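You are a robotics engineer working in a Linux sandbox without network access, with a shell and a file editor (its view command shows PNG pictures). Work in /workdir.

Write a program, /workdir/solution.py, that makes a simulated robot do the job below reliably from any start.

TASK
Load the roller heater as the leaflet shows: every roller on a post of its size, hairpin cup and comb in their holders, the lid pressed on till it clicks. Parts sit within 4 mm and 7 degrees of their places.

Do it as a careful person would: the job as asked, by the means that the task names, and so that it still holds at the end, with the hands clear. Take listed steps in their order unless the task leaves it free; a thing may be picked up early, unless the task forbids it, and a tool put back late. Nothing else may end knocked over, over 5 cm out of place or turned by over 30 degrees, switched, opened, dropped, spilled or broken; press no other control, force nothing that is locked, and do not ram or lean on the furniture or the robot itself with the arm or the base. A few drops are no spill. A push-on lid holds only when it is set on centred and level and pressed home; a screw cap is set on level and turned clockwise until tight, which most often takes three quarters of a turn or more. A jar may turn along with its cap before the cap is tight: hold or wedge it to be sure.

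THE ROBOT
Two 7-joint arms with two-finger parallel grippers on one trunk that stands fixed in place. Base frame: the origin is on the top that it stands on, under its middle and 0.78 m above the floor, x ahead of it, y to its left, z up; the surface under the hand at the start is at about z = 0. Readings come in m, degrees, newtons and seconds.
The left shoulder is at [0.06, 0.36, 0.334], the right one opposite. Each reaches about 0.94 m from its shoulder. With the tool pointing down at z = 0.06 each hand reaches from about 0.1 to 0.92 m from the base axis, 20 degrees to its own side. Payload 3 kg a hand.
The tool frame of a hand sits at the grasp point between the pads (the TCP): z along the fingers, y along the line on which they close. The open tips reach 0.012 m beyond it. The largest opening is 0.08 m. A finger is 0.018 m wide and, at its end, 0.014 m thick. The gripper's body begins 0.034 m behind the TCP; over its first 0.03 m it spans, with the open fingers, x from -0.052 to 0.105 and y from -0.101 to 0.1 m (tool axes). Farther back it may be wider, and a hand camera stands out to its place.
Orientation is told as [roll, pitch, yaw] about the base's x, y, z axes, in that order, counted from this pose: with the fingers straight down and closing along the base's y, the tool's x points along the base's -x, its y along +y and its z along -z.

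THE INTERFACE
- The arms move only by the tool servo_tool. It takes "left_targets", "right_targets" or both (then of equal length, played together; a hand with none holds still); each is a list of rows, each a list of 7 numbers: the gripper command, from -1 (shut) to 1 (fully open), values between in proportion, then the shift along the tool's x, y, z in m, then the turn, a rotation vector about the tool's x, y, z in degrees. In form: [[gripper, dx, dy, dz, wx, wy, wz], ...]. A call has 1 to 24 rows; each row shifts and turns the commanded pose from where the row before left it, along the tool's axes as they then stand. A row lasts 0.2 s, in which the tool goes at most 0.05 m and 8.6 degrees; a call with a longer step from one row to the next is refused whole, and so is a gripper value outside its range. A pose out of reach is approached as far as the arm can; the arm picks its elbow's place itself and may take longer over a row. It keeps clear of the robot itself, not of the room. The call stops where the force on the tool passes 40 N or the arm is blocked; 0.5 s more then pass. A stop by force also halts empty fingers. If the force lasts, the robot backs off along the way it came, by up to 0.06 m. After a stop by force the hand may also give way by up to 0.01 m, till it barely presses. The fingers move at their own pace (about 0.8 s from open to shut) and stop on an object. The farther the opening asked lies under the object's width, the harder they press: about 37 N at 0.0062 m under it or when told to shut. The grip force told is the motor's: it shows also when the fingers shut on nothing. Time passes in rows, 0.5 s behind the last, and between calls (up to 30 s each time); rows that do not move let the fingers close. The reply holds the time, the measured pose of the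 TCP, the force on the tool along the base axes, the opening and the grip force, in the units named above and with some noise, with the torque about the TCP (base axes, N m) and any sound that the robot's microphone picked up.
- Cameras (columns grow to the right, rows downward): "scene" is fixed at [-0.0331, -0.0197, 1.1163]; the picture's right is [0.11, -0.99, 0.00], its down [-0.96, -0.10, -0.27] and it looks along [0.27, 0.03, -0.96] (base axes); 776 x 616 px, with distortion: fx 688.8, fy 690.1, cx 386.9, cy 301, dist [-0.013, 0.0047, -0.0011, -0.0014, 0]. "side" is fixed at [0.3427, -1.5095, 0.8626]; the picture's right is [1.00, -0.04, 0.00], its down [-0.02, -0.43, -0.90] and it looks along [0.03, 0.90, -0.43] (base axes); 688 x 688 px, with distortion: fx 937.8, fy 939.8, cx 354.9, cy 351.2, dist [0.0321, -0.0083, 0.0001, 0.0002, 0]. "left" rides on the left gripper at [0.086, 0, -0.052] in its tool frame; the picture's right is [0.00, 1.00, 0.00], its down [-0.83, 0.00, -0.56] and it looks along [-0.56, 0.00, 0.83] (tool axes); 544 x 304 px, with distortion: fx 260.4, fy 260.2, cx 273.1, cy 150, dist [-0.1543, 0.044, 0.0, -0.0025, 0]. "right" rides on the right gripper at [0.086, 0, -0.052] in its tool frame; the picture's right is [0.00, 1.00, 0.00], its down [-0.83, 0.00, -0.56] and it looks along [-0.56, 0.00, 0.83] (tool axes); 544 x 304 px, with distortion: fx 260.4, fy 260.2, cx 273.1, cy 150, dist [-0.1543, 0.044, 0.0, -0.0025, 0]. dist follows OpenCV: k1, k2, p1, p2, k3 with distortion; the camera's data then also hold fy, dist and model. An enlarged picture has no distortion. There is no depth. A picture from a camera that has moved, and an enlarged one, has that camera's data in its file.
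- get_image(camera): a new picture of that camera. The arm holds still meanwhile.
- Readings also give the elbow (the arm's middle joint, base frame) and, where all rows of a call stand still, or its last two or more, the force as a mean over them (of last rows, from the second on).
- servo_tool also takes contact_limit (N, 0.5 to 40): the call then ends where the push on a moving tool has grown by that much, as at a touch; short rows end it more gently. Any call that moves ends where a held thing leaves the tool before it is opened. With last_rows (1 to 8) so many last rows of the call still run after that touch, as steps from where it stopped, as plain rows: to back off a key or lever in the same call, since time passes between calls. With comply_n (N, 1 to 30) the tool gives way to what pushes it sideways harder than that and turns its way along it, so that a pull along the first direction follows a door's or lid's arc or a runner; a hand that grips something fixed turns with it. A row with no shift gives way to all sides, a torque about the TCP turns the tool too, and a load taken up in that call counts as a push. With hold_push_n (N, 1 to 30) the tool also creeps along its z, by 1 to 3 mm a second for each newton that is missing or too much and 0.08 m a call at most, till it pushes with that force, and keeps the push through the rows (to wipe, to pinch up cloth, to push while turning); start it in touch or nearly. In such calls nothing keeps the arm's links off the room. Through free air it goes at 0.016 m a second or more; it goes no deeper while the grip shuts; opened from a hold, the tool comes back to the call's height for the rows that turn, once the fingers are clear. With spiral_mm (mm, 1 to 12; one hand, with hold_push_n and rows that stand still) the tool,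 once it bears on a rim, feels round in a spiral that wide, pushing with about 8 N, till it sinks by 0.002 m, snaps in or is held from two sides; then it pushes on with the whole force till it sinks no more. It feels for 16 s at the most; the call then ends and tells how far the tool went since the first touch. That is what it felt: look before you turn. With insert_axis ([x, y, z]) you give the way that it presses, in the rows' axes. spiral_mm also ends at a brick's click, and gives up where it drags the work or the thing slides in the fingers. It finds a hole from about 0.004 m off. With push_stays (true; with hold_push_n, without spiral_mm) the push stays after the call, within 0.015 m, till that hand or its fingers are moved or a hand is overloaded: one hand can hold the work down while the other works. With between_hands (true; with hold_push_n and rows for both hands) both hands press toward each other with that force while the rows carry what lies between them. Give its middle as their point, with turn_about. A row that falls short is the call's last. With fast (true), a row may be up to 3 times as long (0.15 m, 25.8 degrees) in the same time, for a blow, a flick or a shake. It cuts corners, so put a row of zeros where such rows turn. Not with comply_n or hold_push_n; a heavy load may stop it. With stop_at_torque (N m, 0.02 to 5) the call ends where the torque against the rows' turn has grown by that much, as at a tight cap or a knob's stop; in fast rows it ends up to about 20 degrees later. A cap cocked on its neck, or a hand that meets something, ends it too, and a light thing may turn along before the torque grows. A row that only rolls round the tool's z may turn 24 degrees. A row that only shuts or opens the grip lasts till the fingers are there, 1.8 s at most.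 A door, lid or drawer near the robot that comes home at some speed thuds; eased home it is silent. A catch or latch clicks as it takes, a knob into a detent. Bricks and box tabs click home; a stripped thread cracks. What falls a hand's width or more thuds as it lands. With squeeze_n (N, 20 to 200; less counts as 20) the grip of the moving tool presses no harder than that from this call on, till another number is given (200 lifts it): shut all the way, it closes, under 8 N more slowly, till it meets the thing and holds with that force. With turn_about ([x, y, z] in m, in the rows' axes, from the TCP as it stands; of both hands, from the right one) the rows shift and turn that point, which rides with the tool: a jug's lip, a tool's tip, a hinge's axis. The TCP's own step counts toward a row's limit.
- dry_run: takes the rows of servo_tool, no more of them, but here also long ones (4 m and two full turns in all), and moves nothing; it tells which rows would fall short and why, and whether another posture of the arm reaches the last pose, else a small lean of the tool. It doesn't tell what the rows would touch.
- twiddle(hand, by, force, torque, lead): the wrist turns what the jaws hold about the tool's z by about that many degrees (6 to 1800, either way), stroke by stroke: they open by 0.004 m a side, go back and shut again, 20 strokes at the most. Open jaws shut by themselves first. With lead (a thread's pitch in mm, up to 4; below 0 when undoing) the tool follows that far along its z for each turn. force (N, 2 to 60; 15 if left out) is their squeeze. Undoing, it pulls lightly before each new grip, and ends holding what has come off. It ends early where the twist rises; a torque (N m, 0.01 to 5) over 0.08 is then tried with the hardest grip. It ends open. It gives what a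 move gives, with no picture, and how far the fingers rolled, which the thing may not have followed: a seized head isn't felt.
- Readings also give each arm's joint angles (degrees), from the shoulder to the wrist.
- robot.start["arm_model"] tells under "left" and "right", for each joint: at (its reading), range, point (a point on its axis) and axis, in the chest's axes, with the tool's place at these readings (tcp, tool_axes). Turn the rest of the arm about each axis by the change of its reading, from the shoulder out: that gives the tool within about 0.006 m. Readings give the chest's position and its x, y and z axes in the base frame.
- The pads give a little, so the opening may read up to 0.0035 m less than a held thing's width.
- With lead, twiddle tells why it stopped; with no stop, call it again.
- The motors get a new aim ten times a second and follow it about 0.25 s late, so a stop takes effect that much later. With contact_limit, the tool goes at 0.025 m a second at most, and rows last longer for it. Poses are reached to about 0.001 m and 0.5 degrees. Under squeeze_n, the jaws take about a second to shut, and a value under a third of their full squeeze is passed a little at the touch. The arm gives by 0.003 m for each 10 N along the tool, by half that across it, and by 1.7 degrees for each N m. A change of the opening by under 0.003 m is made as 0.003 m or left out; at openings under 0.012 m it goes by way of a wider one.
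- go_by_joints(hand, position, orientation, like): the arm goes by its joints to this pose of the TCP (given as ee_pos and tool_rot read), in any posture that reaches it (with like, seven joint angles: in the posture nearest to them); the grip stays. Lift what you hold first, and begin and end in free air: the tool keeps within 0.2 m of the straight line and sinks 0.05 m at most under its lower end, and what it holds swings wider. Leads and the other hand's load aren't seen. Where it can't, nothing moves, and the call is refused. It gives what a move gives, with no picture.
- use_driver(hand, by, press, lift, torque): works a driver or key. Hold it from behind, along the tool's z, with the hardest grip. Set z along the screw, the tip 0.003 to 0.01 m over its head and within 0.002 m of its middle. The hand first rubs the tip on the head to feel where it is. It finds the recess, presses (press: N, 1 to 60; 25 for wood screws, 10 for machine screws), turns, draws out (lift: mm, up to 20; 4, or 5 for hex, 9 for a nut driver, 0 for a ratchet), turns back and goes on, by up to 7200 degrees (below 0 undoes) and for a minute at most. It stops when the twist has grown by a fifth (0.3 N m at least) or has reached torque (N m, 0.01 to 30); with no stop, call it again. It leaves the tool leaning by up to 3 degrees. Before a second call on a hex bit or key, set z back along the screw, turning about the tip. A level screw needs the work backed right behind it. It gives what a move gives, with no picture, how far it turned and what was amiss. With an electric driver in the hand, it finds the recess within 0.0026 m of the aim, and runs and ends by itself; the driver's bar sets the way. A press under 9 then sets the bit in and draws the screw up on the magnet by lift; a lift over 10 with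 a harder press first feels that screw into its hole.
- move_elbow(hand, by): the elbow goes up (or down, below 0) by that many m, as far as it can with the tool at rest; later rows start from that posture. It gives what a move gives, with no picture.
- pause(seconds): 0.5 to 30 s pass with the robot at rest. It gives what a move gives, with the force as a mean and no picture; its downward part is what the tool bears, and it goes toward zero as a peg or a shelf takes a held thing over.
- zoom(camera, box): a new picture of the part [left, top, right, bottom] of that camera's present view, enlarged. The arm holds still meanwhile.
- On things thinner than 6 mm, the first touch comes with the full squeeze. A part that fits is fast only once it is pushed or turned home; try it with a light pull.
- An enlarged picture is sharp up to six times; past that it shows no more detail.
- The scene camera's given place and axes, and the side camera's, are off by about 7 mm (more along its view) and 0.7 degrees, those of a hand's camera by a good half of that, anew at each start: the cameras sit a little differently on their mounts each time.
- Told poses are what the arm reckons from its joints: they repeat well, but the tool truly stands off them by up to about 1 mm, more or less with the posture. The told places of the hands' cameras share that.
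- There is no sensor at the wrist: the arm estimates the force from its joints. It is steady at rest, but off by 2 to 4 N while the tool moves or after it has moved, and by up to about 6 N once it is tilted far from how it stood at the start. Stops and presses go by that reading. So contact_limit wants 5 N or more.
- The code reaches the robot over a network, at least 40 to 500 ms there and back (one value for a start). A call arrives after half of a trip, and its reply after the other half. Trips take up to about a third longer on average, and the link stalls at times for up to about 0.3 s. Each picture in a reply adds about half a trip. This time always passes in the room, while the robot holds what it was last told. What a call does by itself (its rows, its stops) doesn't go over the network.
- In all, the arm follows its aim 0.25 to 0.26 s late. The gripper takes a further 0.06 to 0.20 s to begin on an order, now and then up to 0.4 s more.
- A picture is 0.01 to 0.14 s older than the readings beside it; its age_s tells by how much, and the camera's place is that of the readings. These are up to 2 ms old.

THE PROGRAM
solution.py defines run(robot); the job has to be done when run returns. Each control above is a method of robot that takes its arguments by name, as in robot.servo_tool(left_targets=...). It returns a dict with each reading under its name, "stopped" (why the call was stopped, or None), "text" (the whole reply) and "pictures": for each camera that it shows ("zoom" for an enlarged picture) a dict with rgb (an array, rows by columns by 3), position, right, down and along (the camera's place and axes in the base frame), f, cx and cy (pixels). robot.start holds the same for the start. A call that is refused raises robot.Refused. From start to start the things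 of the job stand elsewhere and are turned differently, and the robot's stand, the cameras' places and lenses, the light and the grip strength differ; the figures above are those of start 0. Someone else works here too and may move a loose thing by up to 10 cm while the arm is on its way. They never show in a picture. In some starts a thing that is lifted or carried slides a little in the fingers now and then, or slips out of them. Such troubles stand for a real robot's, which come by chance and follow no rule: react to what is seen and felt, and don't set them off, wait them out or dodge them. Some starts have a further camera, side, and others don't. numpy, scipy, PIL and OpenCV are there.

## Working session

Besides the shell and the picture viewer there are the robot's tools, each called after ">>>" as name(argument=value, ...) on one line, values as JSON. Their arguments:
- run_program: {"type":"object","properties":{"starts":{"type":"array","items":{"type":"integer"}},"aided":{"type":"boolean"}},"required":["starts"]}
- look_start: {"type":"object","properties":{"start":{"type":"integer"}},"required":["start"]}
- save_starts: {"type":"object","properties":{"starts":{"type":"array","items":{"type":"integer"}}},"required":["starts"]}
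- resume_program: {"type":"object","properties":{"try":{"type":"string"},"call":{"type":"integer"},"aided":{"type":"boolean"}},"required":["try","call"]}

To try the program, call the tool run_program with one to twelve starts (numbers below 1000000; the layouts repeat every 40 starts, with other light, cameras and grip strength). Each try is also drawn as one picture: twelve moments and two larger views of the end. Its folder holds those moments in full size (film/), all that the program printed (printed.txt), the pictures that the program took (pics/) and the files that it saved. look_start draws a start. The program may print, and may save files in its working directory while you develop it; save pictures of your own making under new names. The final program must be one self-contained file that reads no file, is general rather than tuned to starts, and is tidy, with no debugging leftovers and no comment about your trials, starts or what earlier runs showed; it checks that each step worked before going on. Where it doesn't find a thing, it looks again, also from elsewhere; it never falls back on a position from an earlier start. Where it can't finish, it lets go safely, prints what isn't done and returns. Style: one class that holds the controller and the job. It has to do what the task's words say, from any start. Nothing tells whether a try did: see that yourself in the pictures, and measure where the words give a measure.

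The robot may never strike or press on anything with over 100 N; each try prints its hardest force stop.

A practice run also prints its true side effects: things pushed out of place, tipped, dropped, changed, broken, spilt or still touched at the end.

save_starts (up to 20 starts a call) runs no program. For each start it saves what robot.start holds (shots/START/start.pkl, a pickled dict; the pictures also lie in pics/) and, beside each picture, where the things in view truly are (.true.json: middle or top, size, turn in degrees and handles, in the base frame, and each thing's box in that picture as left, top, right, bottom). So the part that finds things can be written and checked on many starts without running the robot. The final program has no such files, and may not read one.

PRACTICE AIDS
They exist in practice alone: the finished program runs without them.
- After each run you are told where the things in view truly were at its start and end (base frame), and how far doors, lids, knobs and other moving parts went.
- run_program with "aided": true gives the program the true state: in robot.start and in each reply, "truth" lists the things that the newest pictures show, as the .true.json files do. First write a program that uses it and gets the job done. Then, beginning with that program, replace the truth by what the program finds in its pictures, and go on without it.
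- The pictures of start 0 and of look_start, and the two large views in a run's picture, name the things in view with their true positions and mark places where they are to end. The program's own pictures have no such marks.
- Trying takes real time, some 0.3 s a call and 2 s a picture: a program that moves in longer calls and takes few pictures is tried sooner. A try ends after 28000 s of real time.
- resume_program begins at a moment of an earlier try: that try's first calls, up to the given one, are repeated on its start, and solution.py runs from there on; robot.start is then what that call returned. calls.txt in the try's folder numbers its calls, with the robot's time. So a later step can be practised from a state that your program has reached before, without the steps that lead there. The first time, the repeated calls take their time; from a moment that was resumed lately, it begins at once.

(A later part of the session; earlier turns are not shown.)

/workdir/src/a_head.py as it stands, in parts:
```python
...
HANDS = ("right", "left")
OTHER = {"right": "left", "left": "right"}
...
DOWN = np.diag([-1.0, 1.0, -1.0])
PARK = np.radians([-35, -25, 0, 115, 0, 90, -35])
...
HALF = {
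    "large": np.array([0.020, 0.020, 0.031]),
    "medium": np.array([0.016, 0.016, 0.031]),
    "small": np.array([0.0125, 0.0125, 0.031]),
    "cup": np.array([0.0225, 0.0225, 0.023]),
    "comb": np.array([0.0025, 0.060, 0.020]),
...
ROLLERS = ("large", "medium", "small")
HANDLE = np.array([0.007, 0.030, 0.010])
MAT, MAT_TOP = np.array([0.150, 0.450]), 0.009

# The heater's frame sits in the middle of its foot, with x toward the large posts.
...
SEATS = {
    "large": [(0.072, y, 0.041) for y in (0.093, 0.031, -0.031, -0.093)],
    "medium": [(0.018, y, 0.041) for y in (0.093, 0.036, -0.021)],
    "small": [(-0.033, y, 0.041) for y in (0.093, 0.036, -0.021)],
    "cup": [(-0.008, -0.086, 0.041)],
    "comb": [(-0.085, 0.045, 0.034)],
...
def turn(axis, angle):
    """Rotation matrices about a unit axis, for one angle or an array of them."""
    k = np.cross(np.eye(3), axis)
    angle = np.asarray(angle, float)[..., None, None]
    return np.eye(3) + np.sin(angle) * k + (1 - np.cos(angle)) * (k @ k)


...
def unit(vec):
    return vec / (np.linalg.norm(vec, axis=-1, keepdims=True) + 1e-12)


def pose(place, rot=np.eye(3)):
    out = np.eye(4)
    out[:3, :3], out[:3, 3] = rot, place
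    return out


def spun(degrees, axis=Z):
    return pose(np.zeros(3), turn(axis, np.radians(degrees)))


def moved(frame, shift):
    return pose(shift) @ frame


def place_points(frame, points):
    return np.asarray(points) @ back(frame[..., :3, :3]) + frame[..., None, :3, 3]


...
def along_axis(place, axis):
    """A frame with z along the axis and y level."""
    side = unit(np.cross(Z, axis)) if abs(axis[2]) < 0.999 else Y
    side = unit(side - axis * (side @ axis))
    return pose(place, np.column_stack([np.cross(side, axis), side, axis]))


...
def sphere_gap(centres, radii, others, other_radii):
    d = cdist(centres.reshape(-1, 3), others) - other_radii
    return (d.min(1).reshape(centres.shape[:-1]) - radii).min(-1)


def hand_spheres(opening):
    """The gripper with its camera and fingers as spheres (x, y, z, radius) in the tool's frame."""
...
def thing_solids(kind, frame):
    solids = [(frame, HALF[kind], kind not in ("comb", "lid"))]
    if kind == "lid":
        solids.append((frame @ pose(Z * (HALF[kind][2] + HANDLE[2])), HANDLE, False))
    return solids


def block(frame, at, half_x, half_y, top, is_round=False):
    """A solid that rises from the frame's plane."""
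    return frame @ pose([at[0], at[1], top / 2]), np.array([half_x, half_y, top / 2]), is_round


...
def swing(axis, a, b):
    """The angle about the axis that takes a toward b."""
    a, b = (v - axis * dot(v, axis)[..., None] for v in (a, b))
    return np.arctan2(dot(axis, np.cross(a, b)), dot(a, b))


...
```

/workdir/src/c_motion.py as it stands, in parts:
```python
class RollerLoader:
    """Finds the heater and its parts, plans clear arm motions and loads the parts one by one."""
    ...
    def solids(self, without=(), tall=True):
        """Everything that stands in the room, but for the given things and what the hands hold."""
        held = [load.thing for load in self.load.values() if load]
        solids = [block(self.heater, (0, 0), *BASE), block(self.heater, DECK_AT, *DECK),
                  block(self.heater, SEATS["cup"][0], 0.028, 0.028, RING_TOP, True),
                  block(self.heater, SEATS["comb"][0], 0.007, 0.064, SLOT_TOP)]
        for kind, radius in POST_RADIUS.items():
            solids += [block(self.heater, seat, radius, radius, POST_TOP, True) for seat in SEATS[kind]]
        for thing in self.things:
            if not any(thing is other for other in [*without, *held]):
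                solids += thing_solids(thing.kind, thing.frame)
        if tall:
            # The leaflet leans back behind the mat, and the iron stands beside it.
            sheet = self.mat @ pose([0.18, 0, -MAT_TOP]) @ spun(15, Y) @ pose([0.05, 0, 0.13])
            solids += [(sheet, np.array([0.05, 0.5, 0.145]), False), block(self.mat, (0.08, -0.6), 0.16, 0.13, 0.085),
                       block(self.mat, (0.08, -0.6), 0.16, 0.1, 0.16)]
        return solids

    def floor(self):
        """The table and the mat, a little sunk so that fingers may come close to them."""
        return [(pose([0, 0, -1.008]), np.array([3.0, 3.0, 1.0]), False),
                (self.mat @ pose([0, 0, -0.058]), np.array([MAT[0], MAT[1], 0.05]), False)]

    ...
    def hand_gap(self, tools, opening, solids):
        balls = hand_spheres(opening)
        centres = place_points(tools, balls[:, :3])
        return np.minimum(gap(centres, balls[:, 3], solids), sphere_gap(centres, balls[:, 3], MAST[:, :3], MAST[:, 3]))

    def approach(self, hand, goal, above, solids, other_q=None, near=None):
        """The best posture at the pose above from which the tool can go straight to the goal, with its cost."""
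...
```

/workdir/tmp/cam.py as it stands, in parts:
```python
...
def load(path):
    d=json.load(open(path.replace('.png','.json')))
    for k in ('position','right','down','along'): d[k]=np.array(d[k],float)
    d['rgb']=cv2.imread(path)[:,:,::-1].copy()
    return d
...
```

View /workdir/tmp/m0.png

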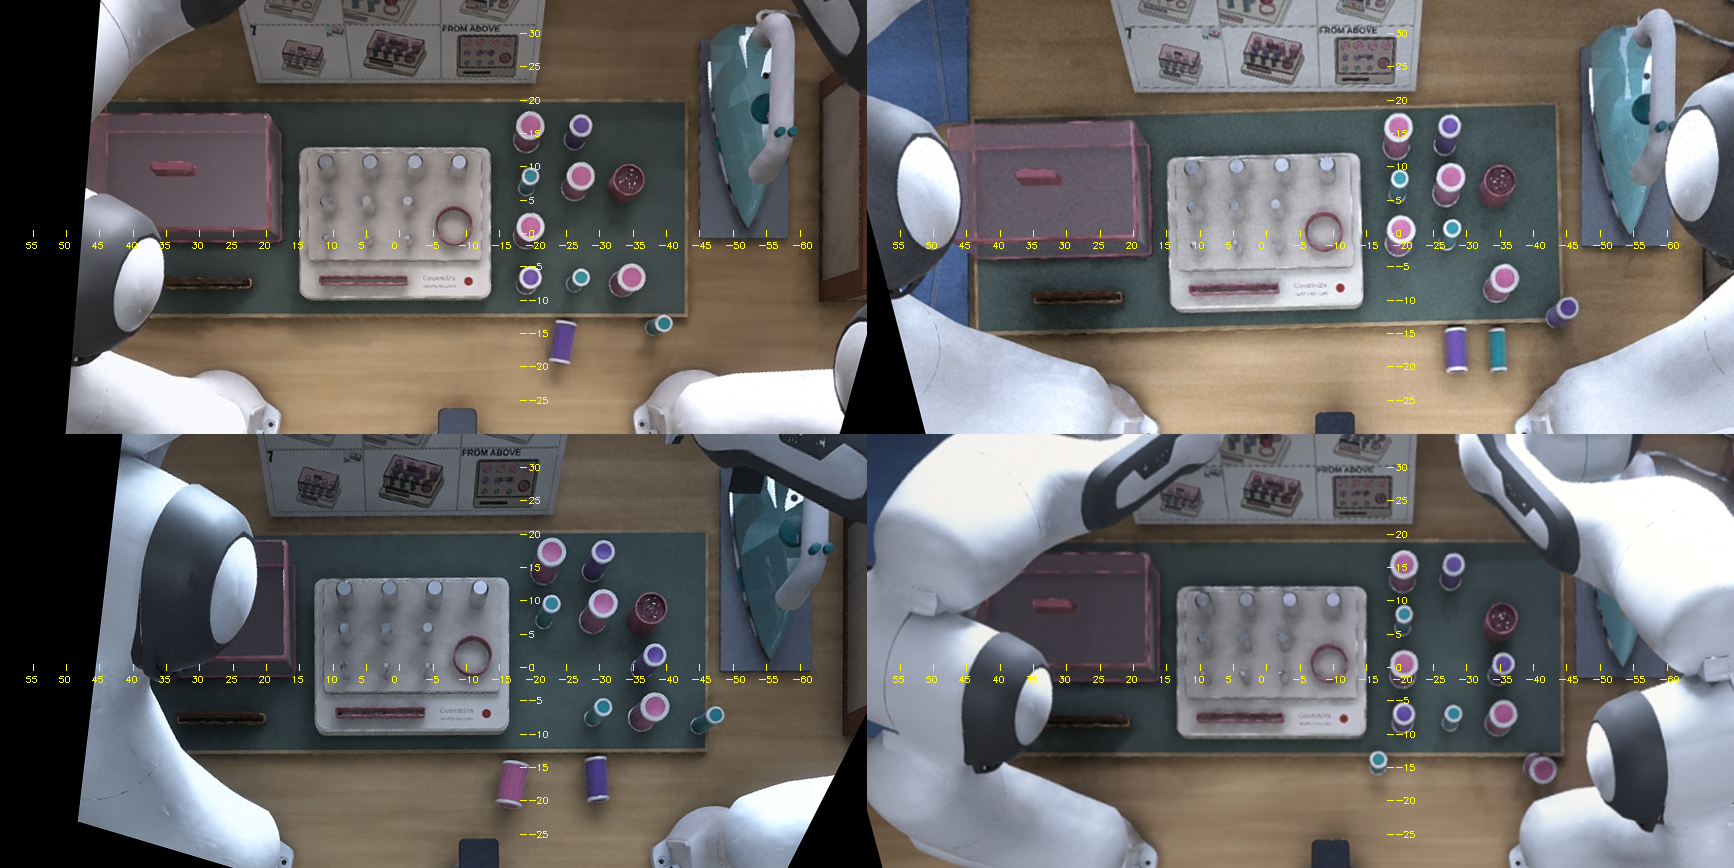

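```bash
cd /workdir; python3 - <<'EOF'
s=open('/workdir/src/a_head.py').read()
s=s.replace("MAT, MAT_TOP = np.array([0.150, 0.450]), 0.009\n","MAT, MAT_TOP = np.array([0.161, 0.440]), 0.009\n")
open('/workdir/src/a_head.py','w').write(s)
s=open('/workdir/src/c_motion.py').read()
old=s[s.index("            sheet = self.mat @"):s.index("        return solids\n")]
s=s.replace(old,"""            sheet = self.mat @ pose([0.185, 0, -MAT_TOP]) @ spun(15, Y) @ pose([0.05, 0, 0.13])
            solids += [(sheet, np.array([0.05, 0.5, 0.145]), False), block(self.mat, (0.11, -0.6), 0.15, 0.135, 0.08),
                       block(self.mat, (0.13, -0.6), 0.13, 0.1, 0.155), block(self.mat, (0.1, -0.8), 0.25, 0.18, 0.2)]
""")
open('/workdir/src/c_motion.py','w').write(s)
EOF
cat > src/e_job.py <<'EOF'
    # ------------------------------------------------------------ planning grasps

    @staticmethod
    def span(kind):
        """The width of a thing where it is gripped."""
        return 2 * (HANDLE[0] if kind == "lid" else HALF[kind][0])

    @staticmethod
    def lying(thing):
        return thing.frame[2, 2] < 0.7

    def top_grasps(self, kind):
        """Tool poses in a standing thing's frame, each with its cost."""
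        if kind == "lid":
            height, spins, leans = HALF[kind][2] + 0.0145, (90, 270), (0, 15, -15)
        elif kind == "comb":
            height, spins, leans = HALF[kind][2] - 0.003, (90, 270), (0, 12, -12, 24, -24)
        else:
            height, spins, leans = HALF[kind][2] - 0.011, range(0, 360, 15), (0, 12, -12, 24, -24)
        return [(pose(height * Z) @ spun(spin) @ pose((0, 0, 0), DOWN) @ spun(lean, Y), abs(lean) / 15)
                for spin in spins for lean in leans]

    def side_grasps(self, thing):
        """Tool poses across a lying roller, near its open end, in the roller's frame."""
        up = unit(thing.frame[2, :3] * [1, 1, 0])
        level = pose((0, 0, 0), np.column_stack([Z, np.cross(-up, Z), -up]))
        lift = max(0.001, 0.0165 - HALF[thing.kind][0])
        return [(pose(-offset * Z + lift * up) @ spun(roll) @ level @ spun(lean, Y) @ spun(flip),
                 abs(lean) / 40 + abs(roll) / 12 + (offset < 0.015))
                for offset in (0.016, 0.008) for roll in (0, 12, -12) for flip in (0, 180) for lean in range(-45, 46, 9)]

    def options(self, hands, tools, costs, opening, without, heights, least_gap=0.002):
        """Ways to bring a hand down to one of the tool poses, the best first."""
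        tools, costs = np.array(tools), np.array(costs, float)
        for tall in (True, False):
            solids = self.solids(without, tall) + self.floor()
            room = np.min([self.hand_gap(moved(tools, lift * Z), opening, solids) for lift in (0, 0.01, 0.025, 0.05)], 0)
            ranked = costs + 250 * np.maximum(0, 0.012 - room)
            order = [i for i in np.argsort(ranked, kind="stable") if room[i] > least_gap]
            for first in range(0, len(order), 36):
                found = []
                for i, hand in product(order[first:first + 36], hands):
                    plans = (self.approach(hand, tools[i], moved(tools[i], height * Z), solids, PARK) for height in heights)
                    plan = next(filter(None, plans), None)
                    if plan:
                        plan.index, plan.cost, plan.gap = i, plan.cost + ranked[i], room[i]
                        found.append(plan)
                yield from sorted(found, key=lambda plan: plan.cost)

    def picks(self, thing, grasps, hands=HANDS):
        """Ways to take the thing with one of the grasps."""
        if not grasps:
            return
        opening = self.span(thing.kind) + 0.016
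        tools = [thing.frame @ grasp for grasp, _ in grasps]
        for plan in self.options(hands, tools, [cost for _, cost in grasps], opening, [thing], (0.11, 0.075)):
            plan.grasp, plan.opening = grasps[plan.index][0], opening
            yield plan

    def placings(self, hand, thing, grasp, frames, height, costs=None, least_gap=0.002):
        """Ways to bring the thing, held with that grasp, to one of the frames."""
        costs = np.zeros(len(frames)) if costs is None else costs
        tools = [frame @ grasp for frame in frames]
        for plan in self.options([hand], tools, costs, self.span(thing.kind) + 0.006, [thing], (height,), least_gap):
            plan.frame = frames[plan.index]
            yield plan

    def seat_frame(self, kind, index):
        return self.heater @ pose(np.add(SEATS[kind][index], HALF[kind][2] * Z))

    def free_seats(self, kind):
        taken = {thing.seat for thing in self.things if thing.kind == kind}
        return [index for index in range(len(SEATS[kind])) if index not in taken]

    def seatings(self, hand, thing, grasp):
        """Ways to bring the held thing to a free seat of its kind."""
        kind = thing.kind
        seat = self.free_seats(kind)[0]
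        spins = (0, 180) if kind in ("comb", "lid") else range(0, 360, 15)
        frames = [moved(self.seat_frame(kind, seat), 0.006 * Z) @ spun(spin) for spin in spins]
        for plan in self.placings(hand, thing, grasp, frames, CARRY_HEIGHT - frames[0][2, 3] + HALF[kind][2], least_gap=0):
            plan.seat, plan.spin = seat, spins[plan.index]
            yield plan

    def takeovers(self, kind, grasp):
        """Top grasps for the second hand that stay clear of a first hand with this side grasp."""
        first = hand_spheres(self.span(kind))
        second = hand_spheres(self.span(kind) + 0.016)
        tops = np.array([pose((HALF[kind][2] - 0.011) * Z) @ spun(spin) @ pose((0, 0, 0), DOWN) for spin in range(0, 360, 30)])
        room = sphere_gap(place_points(tops, second[:, :3]), second[:, 3], place_points(grasp, first[:, :3]), first[:, 3])
        return [(top, 200 * max(0, 0.016 - free)) for top, free in zip(tops, room) if free > 0.005]

    def meetings(self, giver, kind, grasp):
        """Postures for both arms in which the giver offers the roller's top to the other hand, the best first."""
        taker, solids, found = OTHER[giver], self.solids() + self.floor(), []
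        side = Y if taker == "left" else -Y
        lean = np.degrees(np.arcsin(-grasp[2, 2]))
        for tilt, heading in product((35, 50), (0, 30, -30)):
            outward = turn(Z, np.radians(heading)) @ side
            axis = turn(np.cross(Z, outward), np.radians(tilt - lean / 2)) @ Z
            frame = along_axis(self.heater[:3, 3] * [1, 0, 0] + [0.03, 0, 0.2], axis)
            frame = frame @ spun(np.degrees(swing(axis, frame[:3, :3] @ grasp[:3, 2], -Z)))
            offer = self.approach(giver, frame @ grasp, frame @ grasp @ pose(-0.06 * Z), solids, PARK)
            if not offer or self.hand_gap(offer.goal, 0.04, solids) < 0.015:
                continue
            for top, cost in self.takeovers(kind, grasp):
                take = self.approach(taker, frame @ top, frame @ top @ pose(-0.07 * Z), solids, offer.low)
                if take and self.hand_gap(take.goal, 0.04, solids) > 0.015:
                    found.append(SimpleNamespace(offer=offer, take=take, top=top, cost=offer.cost + take.cost + cost))
        return sorted(found, key=lambda meeting: meeting.cost)

EOF
python3 - <<'EOF'
s=open('/workdir/src/a_head.py').read()
s=s.replace("MAT, MAT_TOP =","CARRY_HEIGHT = 0.128\nMAT, MAT_TOP =")
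open('/workdir/src/a_head.py','w').write(s)
EOF
cat > tmp/dev.py <<'EOF'
KINDS={'large hair roller':'large','medium hair roller':'medium','small hair roller':'small','hairpin cup':'cup','setting comb':'comb','clear heater lid':'lid'}
def from_truth(truth):
    things=[]; heater=None
    for t in truth:
        if t['name']=='roller heater': heater=pose([t['centre'][0],t['centre'][1],MAT_TOP])@spun(t['yaw']+90)
        if t['name'] not in KINDS: continue
        k=KINDS[t['name']]; c=np.array(t['centre'],float)
        if t['tilt']>45:
            a=np.radians(t['yaw']+90); f=along_axis(c,np.array([np.cos(a),np.sin(a),0]))
        elif k=='lid': f=pose(c-0.010*Z)@spun(t['yaw']+90)
        elif k=='comb': f=pose(c)@spun(t['yaw']+90)
        else: f=pose(c)
        things.append(SimpleNamespace(kind=k,frame=f,seat=None))
    return heater,things
EOF
cat > tmp/t3.py <<'EOF'
import sys,json,pickle,time
exec(''.join(open(f).read() for f in ('src/a_head.py','src/c_motion.py','src/e_job.py'))); exec(open('tmp/dev.py').read())
np.set_printoptions(precision=3,suppress=True,linewidth=170)
def make(s):
    st=pickle.load(open(f'shots/{s}/start.pkl','rb')); R=RollerLoader(SimpleNamespace(start=st))
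    R.heater,R.things=from_truth(json.load(open(f'shots/{s}/pics/000_scene.true.json'))['things']); R.mat=pose(R.heater[:3,3]+[.025,0,0])
    for h in HANDS: R.state[h+'_joint angles']=np.degrees(PARK)
    return R
def d(p): return f"{p.hand[0]} cost {p.cost:.1f} gap {p.gap*1000:.0f} room {p.room*1000:.0f} q {np.degrees(p.low).round().astype(int).tolist()}"
if __name__=='__main__':
  for s in map(int,sys.argv[1:]):
    R=make(s); t0=time.time()
    for kind in ROLLERS:
        for t in sorted([t for t in R.things if t.kind==kind],key=R.lying):
            near=np.hypot(t.frame[0,3]-.06,t.frame[1,3]+.36)<.24
            if R.lying(t):
                G=R.side_grasps(t); good=[(g,c+min(x[1] for x in k)) for g,c in G for k in [R.takeovers(kind,g)] if k]
                p=next(R.picks(t,good),None); line=f'{s} {kind} {t.frame[:2,3]} top->{t.frame[0,2]:.0f} {len(good)}/{len(G)} '
                if p:
                    m=R.meetings(p.hand,kind,p.grasp); print(line,d(p),'lean %.0f'%np.degrees(np.arcsin(-p.grasp[2,2])),'cam %.0f'%p.grasp[2,0],'meet',len(m),round(m[0].cost,1) if m else None)
                else:
                    p=next(R.picks(t,G),None); print(line,'NO GOOD; any:',d(p) if p else None)
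            elif near:
                p=next(R.picks(t,R.top_grasps(kind)),None); print(s,kind,t.frame[:2,3],'standing',d(p) if p else 'NONE', 'lean %.0f'%np.degrees(np.arccos(-p.grasp[2,2])) if p else '')
            t.seat=R.free_seats(kind)[0]; t.frame=R.seat_frame(kind,t.seat)
    print('   t %.1f'%(time.time()-t0),flush=True)
EOF
timeout 500 python3 tmp/t3.py $(seq 0 2 39) > tmp/o0.txt 2>&1 & timeout 500 python3 tmp/t3.py $(seq 1 2 39) > tmp/o1.txt 2>&1; wait; cat tmp/o0.txt tmp/o1.txt | grep -v '^   t'; grep '^   t' tmp/o0.txt | tr '\n' ' '
```

```text
0 large [ 0.265 -0.239] standing l cost 0.7 gap 32 room 43 q [69, 37, 2, 108, -2, 35, -3] lean 0
0 medium [ 0.222 -0.328] standing l cost 3.4 gap 17 room 38 q [48, 51, 30, 96, -31, 31, -192] lean 12
0 medium [ 0.173 -0.178] top->-1 76/132  l cost 3.7 gap 10 room 12 q [61, 35, 14, 123, 2, 25, -107] lean -9 cam -1 meet 60 6.5
0 small [ 0.174 -0.24 ] top->1 78/132  l cost 3.0 gap 12 room 19 q [81, 40, -1, 112, 1, 28, 82] lean -0 cam -1 meet 0 None
2 large [ 0.26  -0.249] standing l cost 1.1 gap 34 room 33 q [71, 38, 1, 106, -1, 36, -18] lean 0
2 medium [ 0.163 -0.064] top->-1 76/132  l cost 5.8 gap 5 room 17 q [79, 26, -4, 138, -3, 28, -102] lean -0 cam -1 meet 0 None
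2 small [ 0.197 -0.198] standing l cost 0.7 gap 38 room 46 q [75, 32, 2, 121, -2, 28, -13] lean 0
4 large [ 0.199 -0.291] standing l cost 2.6 gap 25 room 21 q [50, 48, 31, 98, -33, 44, -8] lean 0
4 small [ 0.198 -0.219] standing l cost 1.8 gap 16 room 21 q [75, 33, 1, 117, -1, 31, -13] lean 0
4 small [ 0.252 -0.381] standing l cost 5.5 gap 11 room 2 q [40, 70, 50, 75, -54, 48, -8] lean 12
6 large [ 0.26  -0.299] standing l cost 1.8 gap 44 room 42 q [39, 56, 42, 90, -45, 52, -8] lean 0
6 medium [ 0.171 -0.158] top->1 76/132  l cost 2.7 gap 13 room 20 q [79, 31, 1, 130, -1, 19, 72] lean -0 cam -1 meet 0 None
6 small [ 0.176 -0.079] top->-1 78/132  l cost 5.1 gap 9 room 6 q [95, 28, -19, 144, -3, 8, -97] lean 9 cam -1 meet 0 None
8 medium [ 0.256 -0.337] standing l cost 3.0 gap 13 room 36 q [39, 62, 43, 83, -35, 48, -62] lean 12
8 small [ 0.187 -0.243] top->-1 78/132  l cost 4.7 gap 7 room 10 q [63, 43, 13, 107, 0, 33, -107] lean -9 cam -1 meet 48 6.6
10 large [ 0.26  -0.249] standing l cost 1.8 gap 25 room 21 q [71, 39, 1, 106, -1, 36, -3] lean 0
10 large [ 0.168 -0.19 ] top->-1 76/132  l cost 4.4 gap 13 room 19 q [77, 34, 0, 123, 0, 23, 87] lean -0 cam 1 meet 0 None
10 medium [ 0.168 -0.268] top->-1 76/132  l cost 3.4 gap 12 room 16 q [67, 45, 12, 103, -15, 34, -102] lean -0 cam -1 meet 0 None
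12 large [ 0.26  -0.249] standing l cost 1.9 gap 22 room 21 q [71, 39, 1, 106, -1, 36, -3] lean 0
12 large [ 0.298 -0.347] standing l cost 3.9 gap 16 room 4 q [63, 51, 9, 86, -5, 32, -18] lean 12
12 medium [ 0.178 -0.246] top->-1 76/132  l cost 4.4 gap 8 room 11 q [62, 43, 15, 108, -2, 32, -102] lean -9 cam -1 meet 60 6.5
12 medium [ 0.168 -0.161] top->-1 76/132  l cost 4.6 gap 12 room 16 q [79, 32, -2, 128, 3, 20, 77] lean -0 cam 1 meet 0 None
14 large [ 0.219 -0.284] standing l cost 2.5 gap 24 room 21 q [53, 45, 25, 99, -27, 42, -13] lean 0
14 medium [ 0.203 -0.377] standing l cost 6.2 gap 12 room 7 q [39, 77, 58, 69, -39, 59, 102] lean 24
14 medium [ 0.28  -0.375] standing l cost 4.7 gap 26 room 20 q [70, 52, 3, 88, -24, 17, -147] lean 24
14 small [ 0.223 -0.212] standing l cost 1.9 gap 15 room 20 q [76, 33, -2, 117, 2, 31, -18] lean 0
16 large [ 0.26  -0.249] standing l cost 2.1 gap 15 room 18 q [71, 38, 1, 106, -1, 36, 12] lean 0
16 large [ 0.161 -0.058] top->1 76/132  l cost 4.4 gap 17 room 22 q [71, 22, 5, 149, -13, 9, -107] lean -0 cam 1 meet 0 None
16 medium [ 0.169 -0.182] top->1 76/132  l cost 2.8 gap 13 room 20 q [81, 34, -1, 125, 2, 22, 82] lean -0 cam -1 meet 0 None
16 small [ 0.248 -0.333] standing l cost 3.0 gap 42 room 43 q [55, 49, 22, 93, -36, 32, -142] lean 12
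18 large [ 0.289 -0.347] standing l cost 3.9 gap 15 room 13 q [60, 52, 15, 87, -24, 33, 27] lean 12
18 small [ 0.179 -0.258] top->1 78/132  l cost 3.4 gap 12 room 13 q [82, 42, -2, 108, 2, 30, 77] lean -0 cam -1 meet 0 None
20 large [ 0.26  -0.249] standing l cost 0.9 gap 40 room 40 q [64, 39, 8, 106, -9, 36, -13] lean 0
20 medium [ 0.242 -0.343] standing l cost 3.2 gap 46 room 40 q [51, 52, 28, 91, -38, 33, -157] lean 12
22 large [ 0.111 -0.222] top->-1 76/132  l cost 3.0 gap 17 room 18 q [84, 37, -1, 117, 1, 26, -102] lean -0 cam -1 meet 0 None
22 medium [ 0.282 -0.299] standing l cost 2.3 gap 12 room 21 q [56, 48, 18, 90, -19, 45, -8] lean 0
22 small [ 0.122 -0.094] top->-1 78/132  l cost 4.4 gap 11 room 10 q [81, 26, -3, 141, -34, 14, -67] lean 9 cam -1 meet 0 None
24 large [ 0.26  -0.349] standing l cost 4.0 gap 43 room 22 q [46, 62, 37, 75, -25, 53, 97] lean 12
24 medium [ 0.165 -0.116] top->-1 76/132  l cost 3.8 gap 12 room 17 q [95, 30, -16, 137, -4, 13, -92] lean 9 cam -1 meet 0 None
24 small [ 0.196 -0.367] standing l cost 4.6 gap 36 room 22 q [41, 62, 42, 90, -37, 26, -28] lean 24
24 small [ 0.178 -0.277] top->1 78/132  l cost 4.1 gap 12 room 1 q [78, 44, 3, 103, -4, 33, 77] lean -0 cam -1 meet 0 None
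26 large [ 0.26  -0.349] standing l cost 4.0 gap 21 room 22 q [46, 62, 37, 75, -25, 53, 97] lean 12
26 medium [ 0.166 -0.229] top->1 76/132  l cost 2.9 gap 13 room 20 q [79, 39, 2, 115, -3, 27, 82] lean -0 cam -1 meet 0 None
26 small [ 0.197 -0.4  ] standing NONE 
26 small [ 0.196 -0.347] standing l cost 5.4 gap 37 room 20 q [32, 73, 60, 87, -67, 51, -192] lean 12
28 medium [ 0.168 -0.109] top->1 76/132  l cost 2.8 gap 13 room 20 q [79, 27, 0, 139, 0, 14, 82] lean -0 cam -1 meet 0 None
28 small [ 0.173 -0.017] top->1 78/132  l cost 4.1 gap 12 room 19 q [74, 21, 1, 155, -3, 4, -102] lean -0 cam 1 meet 0 None
30 large [ 0.26  -0.349] standing l cost 3.5 gap 45 room 44 q [43, 59, 38, 86, -40, 39, -192] lean 12
30 large [ 0.164 -0.186] top->-1 76/132  l cost 5.6 gap 5 room 17 q [75, 38, 2, 111, 5, 45, -112] lean -9 cam -1 meet 60 6.7
30 medium [ 0.167 -0.259] top->1 76/132  l cost 3.7 gap 13 room 6 q [80, 42, 2, 108, -3, 30, 72] lean -0 cam -1 meet 0 None
32 large [ 0.26  -0.249] standing l cost 2.1 gap 15 room 18 q [71, 38, 1, 106, -1, 36, 12] lean 0
32 medium [0.172 0.072] top->1 76/132  r cost 2.8 gap 13 room 20 q [79, 25, -1, 145, 3, 10, 82] lean -0 cam -1 meet 0 None
32 small [ 0.171 -0.085] top->1 78/132  l cost 3.1 gap 12 room 19 q [73, 26, 3, 143, -7, 11, 82] lean -0 cam -1 meet 0 None
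32 small [0.179 0.005] top->1 78/132  l cost 5.2 gap 7 room 19 q [74, 20, 0, 158, 0, 2, -107] lean -0 cam 1 meet 0 None
34 large [ 0.164 -0.192] top->-1 76/132  l cost 2.6 gap 15 room 23 q [78, 35, 0, 122, 0, 24, -102] lean -0 cam -1 meet 0 None
34 large [ 0.166 -0.002] top->-1 76/132  r cost 3.1 gap 12 room 14 q [70, 19, 0, 157, -2, 4, -102] lean -0 cam -1 meet 0 None
34 medium [ 0.182 -0.267] top->-1 76/132  l cost 4.5 gap 8 room 13 q [72, 44, 6, 104, -8, 33, -97] lean -0 cam -1 meet 0 None
36 large [ 0.235 -0.335] standing l cost 4.5 gap 14 room 18 q [29, 87, 78, 79, -85, 79, -13] lean 0
36 small [ 0.271 -0.419] standing r cost 4.4 gap 37 room 25 q [20, 11, -1, 170, 106, -12, 2] lean 12
38 large [ 0.26  -0.349] standing l cost 3.5 gap 45 room 42 q [43, 59, 38, 86, -40, 39, -192] lean 12
38 medium [ 0.17  -0.226] top->1 76/132  l cost 2.9 gap 13 room 20 q [79, 38, 1, 115, -2, 27, 87] lean -0 cam -1 meet 0 None
38 medium [ 0.164 -0.07 ] top->-1 76/132  l cost 3.9 gap 12 room 18 q [90, 26, -15, 145, -17, 8, -87] lean 9 cam -1 meet 0 None
1 large [ 0.191 -0.385] standing l cost 5.9 gap 34 room 13 q [49, 61, 35, 88, -40, 22, -187] lean 24
1 large [ 0.167 -0.256] top->1 76/132  l cost 3.8 gap 17 room 6 q [80, 41, 2, 108, -2, 30, 87] lean -0 cam -1 meet 0 None
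1 small [ 0.26  -0.277] standing l cost 2.0 gap 16 room 21 q [66, 43, 7, 99, -8, 39, -13] lean 0
3 large [ 0.257 -0.244] standing l cost 0.9 gap 27 room 39 q [64, 38, 8, 107, -9, 35, -13] lean 0
3 medium [ 0.229 -0.335] standing l cost 3.1 gap 29 room 40 q [54, 50, 25, 94, -35, 31, -157] lean 12
3 medium [ 0.172 -0.051] top->-1 76/132  l cost 4.9 gap 8 room 1 q [70, 24, 2, 148, -4, 9, -102] lean -0 cam -1 meet 0 None
3 small [ 0.176 -0.253] top->1 78/132  l cost 3.3 gap 12 room 14 q [81, 42, -1, 109, 1, 30, 82] lean -0 cam -1 meet 0 None
5 large [ 0.164 -0.212] top->-1 76/132  l cost 2.7 gap 17 room 22 q [80, 37, -2, 118, 2, 26, -97] lean -0 cam -1 meet 0 None
5 medium [0.164 0.11 ] top->1 76/132  r cost 2.7 gap 13 room 20 q [80, 27, -1, 139, 2, 14, 72] lean -0 cam -1 meet 0 None
5 small [ 0.169 -0.092] top->1 78/132  l cost 3.1 gap 12 room 19 q [71, 26, 5, 142, -11, 12, 87] lean -0 cam -1 meet 0 None
7 large [ 0.26  -0.249] standing l cost 1.8 gap 25 room 21 q [71, 39, 1, 106, -1, 36, -3] lean 0
7 medium [ 0.172 -0.159] top->-1 76/132  l cost 5.3 gap 9 room 15 q [75, 33, 1, 127, -1, 20, 67] lean -0 cam 1 meet 0 None
7 small [ 0.195 -0.298] standing l cost 2.6 gap 38 room 26 q [45, 53, 39, 95, -42, 48, -3] lean 0
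9 large [ 0.26  -0.397] standing r cost 4.0 gap 22 room 34 q [28, 11, -3, 170, 113, -11, 2] lean 12
9 medium [ 0.163 -0.196] top->1 76/132  l cost 2.9 gap 13 room 20 q [81, 35, 0, 121, 0, 23, 92] lean -0 cam -1 meet 0 None
9 small [ 0.163 -0.271] top->-1 78/132  l cost 3.4 gap 12 room 17 q [68, 45, 11, 103, -15, 33, -97] lean -0 cam -1 meet 0 None
11 medium [0.173 0.242] top->1 76/132  r cost 2.8 gap 13 room 20 q [82, 40, -1, 112, 1, 28, 77] lean -0 cam -1 meet 0 None
11 medium [ 0.173 -0.157] top->1 76/132  l cost 2.9 gap 13 room 20 q [82, 32, -2, 129, 3, 19, 87] lean -0 cam -1 meet 0 None
13 large [ 0.253 -0.24 ] standing l cost 1.8 gap 25 room 21 q [72, 37, 0, 108, 0, 35, -3] lean 0
13 medium [ 0.166 -0.044] top->-1 76/132  l cost 4.5 gap 11 room 12 q [98, 25, -21, 150, -5, 7, -87] lean 9 cam -1 meet 0 None
13 medium [ 0.168 -0.266] top->-1 76/132  l cost 3.5 gap 11 room 15 q [74, 44, 5, 104, -6, 32, -102] lean -0 cam -1 meet 0 None
13 small [ 0.273 -0.335] standing l cost 3.1 gap 26 room 22 q [56, 50, 18, 92, -19, 30, -8] lean 12
15 large [ 0.265 -0.34 ] standing l cost 3.5 gap 15 room 18 q [40, 66, 49, 77, -53, 61, -23] lean 0
15 small [ 0.197 -0.219] standing l cost 0.7 gap 38 room 46 q [76, 34, 1, 116, -1, 30, -13] lean 0
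17 large [ 0.26  -0.249] standing l cost 2.1 gap 15 room 18 q [71, 38, 1, 106, -1, 36, 12] lean 0
17 medium [ 0.153 -0.166] standing l cost 0.7 gap 15 room 52 q [77, 27, 3, 129, -3, 23, -8] lean 0
17 small [ 0.294 -0.339] standing l cost 3.4 gap 25 room 13 q [63, 50, 9, 89, -5, 30, -18] lean 12
19 large [ 0.246 -0.345] standing l cost 3.2 gap 43 room 40 q [50, 53, 29, 90, -39, 34, -157] lean 12
19 medium [ 0.17  -0.236] top->-1 76/132  l cost 3.5 gap 11 room 13 q [67, 42, 10, 108, 2, 34, -117] lean -9 cam -1 meet 48 6.5
19 small [0.174 0.083] top->1 78/132  r cost 3.0 gap 12 room 19 q [76, 26, 1, 143, -2, 11, 82] lean -0 cam -1 meet 0 None
21 large [ 0.267 -0.334] standing r cost 7.7 gap 20 room 2 q [-83, 24, 36, 170, -115, -7, -8] lean 24
21 medium [ 0.283 -0.298] standing l cost 2.2 gap 15 room 21 q [63, 47, 10, 91, -11, 43, 17] lean 0
21 small [ 0.192 -0.392] standing l cost 6.5 gap 10 room 27 q [33, 95, 81, 70, -72, 64, -52] lean 24
21 small [ 0.146 -0.193] standing l cost 0.7 gap 38 room 46 q [79, 30, 2, 124, -2, 26, -8] lean 0
23 large [ 0.211 -0.34 ] standing l cost 4.8 gap 16 room 7 q [91, 46, -13, 103, 1, 10, 22] lean 24
23 medium [ 0.209 -0.196] standing l cost 1.9 gap 38 room 21 q [71, 31, 3, 121, -4, 29, -13] lean 0
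23 medium [ 0.283 -0.339] standing l cost 3.0 gap 12 room 21 q [44, 63, 41, 76, -43, 57, -13] lean 0
23 small [ 0.21  -0.268] standing l cost 2.0 gap 16 room 21 q [68, 40, 9, 104, -9, 37, -8] lean 0
25 large [ 0.26  -0.249] standing l cost 2.1 gap 15 room 18 q [71, 38, 1, 106, -1, 36, 12] lean 0
25 large [ 0.188 -0.308] standing l cost 4.2 gap 41 room 22 q [59, 44, 20, 104, -18, 24, -197] lean 12
27 large [ 0.26  -0.349] standing l cost 4.2 gap 18 room 22 q [53, 53, 26, 87, -39, 36, -142] lean 12
27 small [ 0.175 -0.284] top->1 78/132  l cost 6.6 gap 12 room 1 q [71, 46, 10, 101, -12, 34, 82] lean -0 cam -1 meet 0 None
27 small [ 0.17  -0.116] top->-1 78/132  l cost 4.2 gap 11 room 12 q [95, 30, -17, 137, -2, 12, -97] lean 9 cam -1 meet 0 None
29 large [ 0.26  -0.249] standing l cost 2.1 gap 15 room 18 q [71, 39, 1, 106, -1, 36, 12] lean 0
31 large [ 0.267 -0.242] standing l cost 0.7 gap 30 room 42 q [69, 38, 2, 107, -2, 35, -3] lean 0
31 medium [ 0.186 -0.286] top->1 76/132  l cost 5.1 gap 12 room 12 q [44, 56, 37, 96, -20, 41, 87] lean 18 cam -1 meet 0 None
33 large [ 0.26  -0.249] standing l cost 0.9 gap 32 room 43 q [64, 39, 8, 106, -9, 36, -13] lean 0
33 medium [ 0.229 -0.344] standing l cost 5.3 gap 24 room 9 q [38, 67, 50, 79, -41, 55, 107] lean 12
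33 medium [ 0.163 -0.261] top->-1 76/132  l cost 3.0 gap 13 room 19 q [79, 43, 1, 106, -1, 31, -107] lean -0 cam -1 meet 0 None
33 small [ 0.296 -0.346] standing l cost 3.9 gap 18 room 7 q [58, 52, 15, 87, -14, 32, -13] lean 12
33 small [ 0.174 -0.038] top->1 78/132  l cost 5.2 gap 11 room 18 q [98, 24, -20, 152, -15, 4, -87] lean -9 cam 1 meet 24 8.0
35 large [ 0.26  -0.349] standing l cost 4.0 gap 24 room 22 q [46, 62, 37, 75, -25, 53, 97] lean 12
35 medium [ 0.168 -0.182] top->-1 76/132  l cost 3.6 gap 10 room 15 q [79, 34, -1, 124, 2, 22, -92] lean -0 cam -1 meet 0 None
35 small [ 0.264 -0.435] standing r cost 3.7 gap 31 room 33 q [16, 13, -52, 164, -127, -13, -13] lean 0
35 small [ 0.197 -0.347] standing l cost 4.9 gap 37 room 19 q [43, 59, 41, 90, -47, 38, -182] lean 12
37 large [ 0.26  -0.249] standing l cost 0.9 gap 47 room 43 q [64, 39, 8, 106, -9, 36, -13] lean 0
37 large [ 0.157 -0.148] top->1 76/132  l cost 2.6 gap 17 room 24 q [83, 30, -1, 132, 2, 18, 82] lean -0 cam -1 meet 0 None
37 medium [0.168 0.072] top->1 76/132  r cost 2.8 gap 13 room 20 q [78, 24, 0, 145, 0, 10, 82] lean -0 cam -1 meet 0 None
37 small [ 0.293 -0.343] standing l cost 3.7 gap 22 room 11 q [58, 51, 15, 88, -13, 32, -13] lean 12
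37 small [ 0.169 -0.053] top->-1 78/132  l cost 4.0 gap 10 room 7 q [73, 24, 0, 147, -1, 9, -112] lean -0 cam -1 meet 0 None
39 large [ 0.26  -0.249] standing l cost 1.8 gap 25 room 21 q [71, 38, 1, 106, -1, 36, -3] lean 0
   t 11.8    t 6.2    t 7.9    t 7.6    t 5.6    t 7.2    t 10.0    t 10.6    t 8.5    t 6.2    t 5.2    t 7.2    t 11.3    t 11.0    t 4.6    t 7.0    t 10.2    t 8.6    t 4.9    t 6.8 
```

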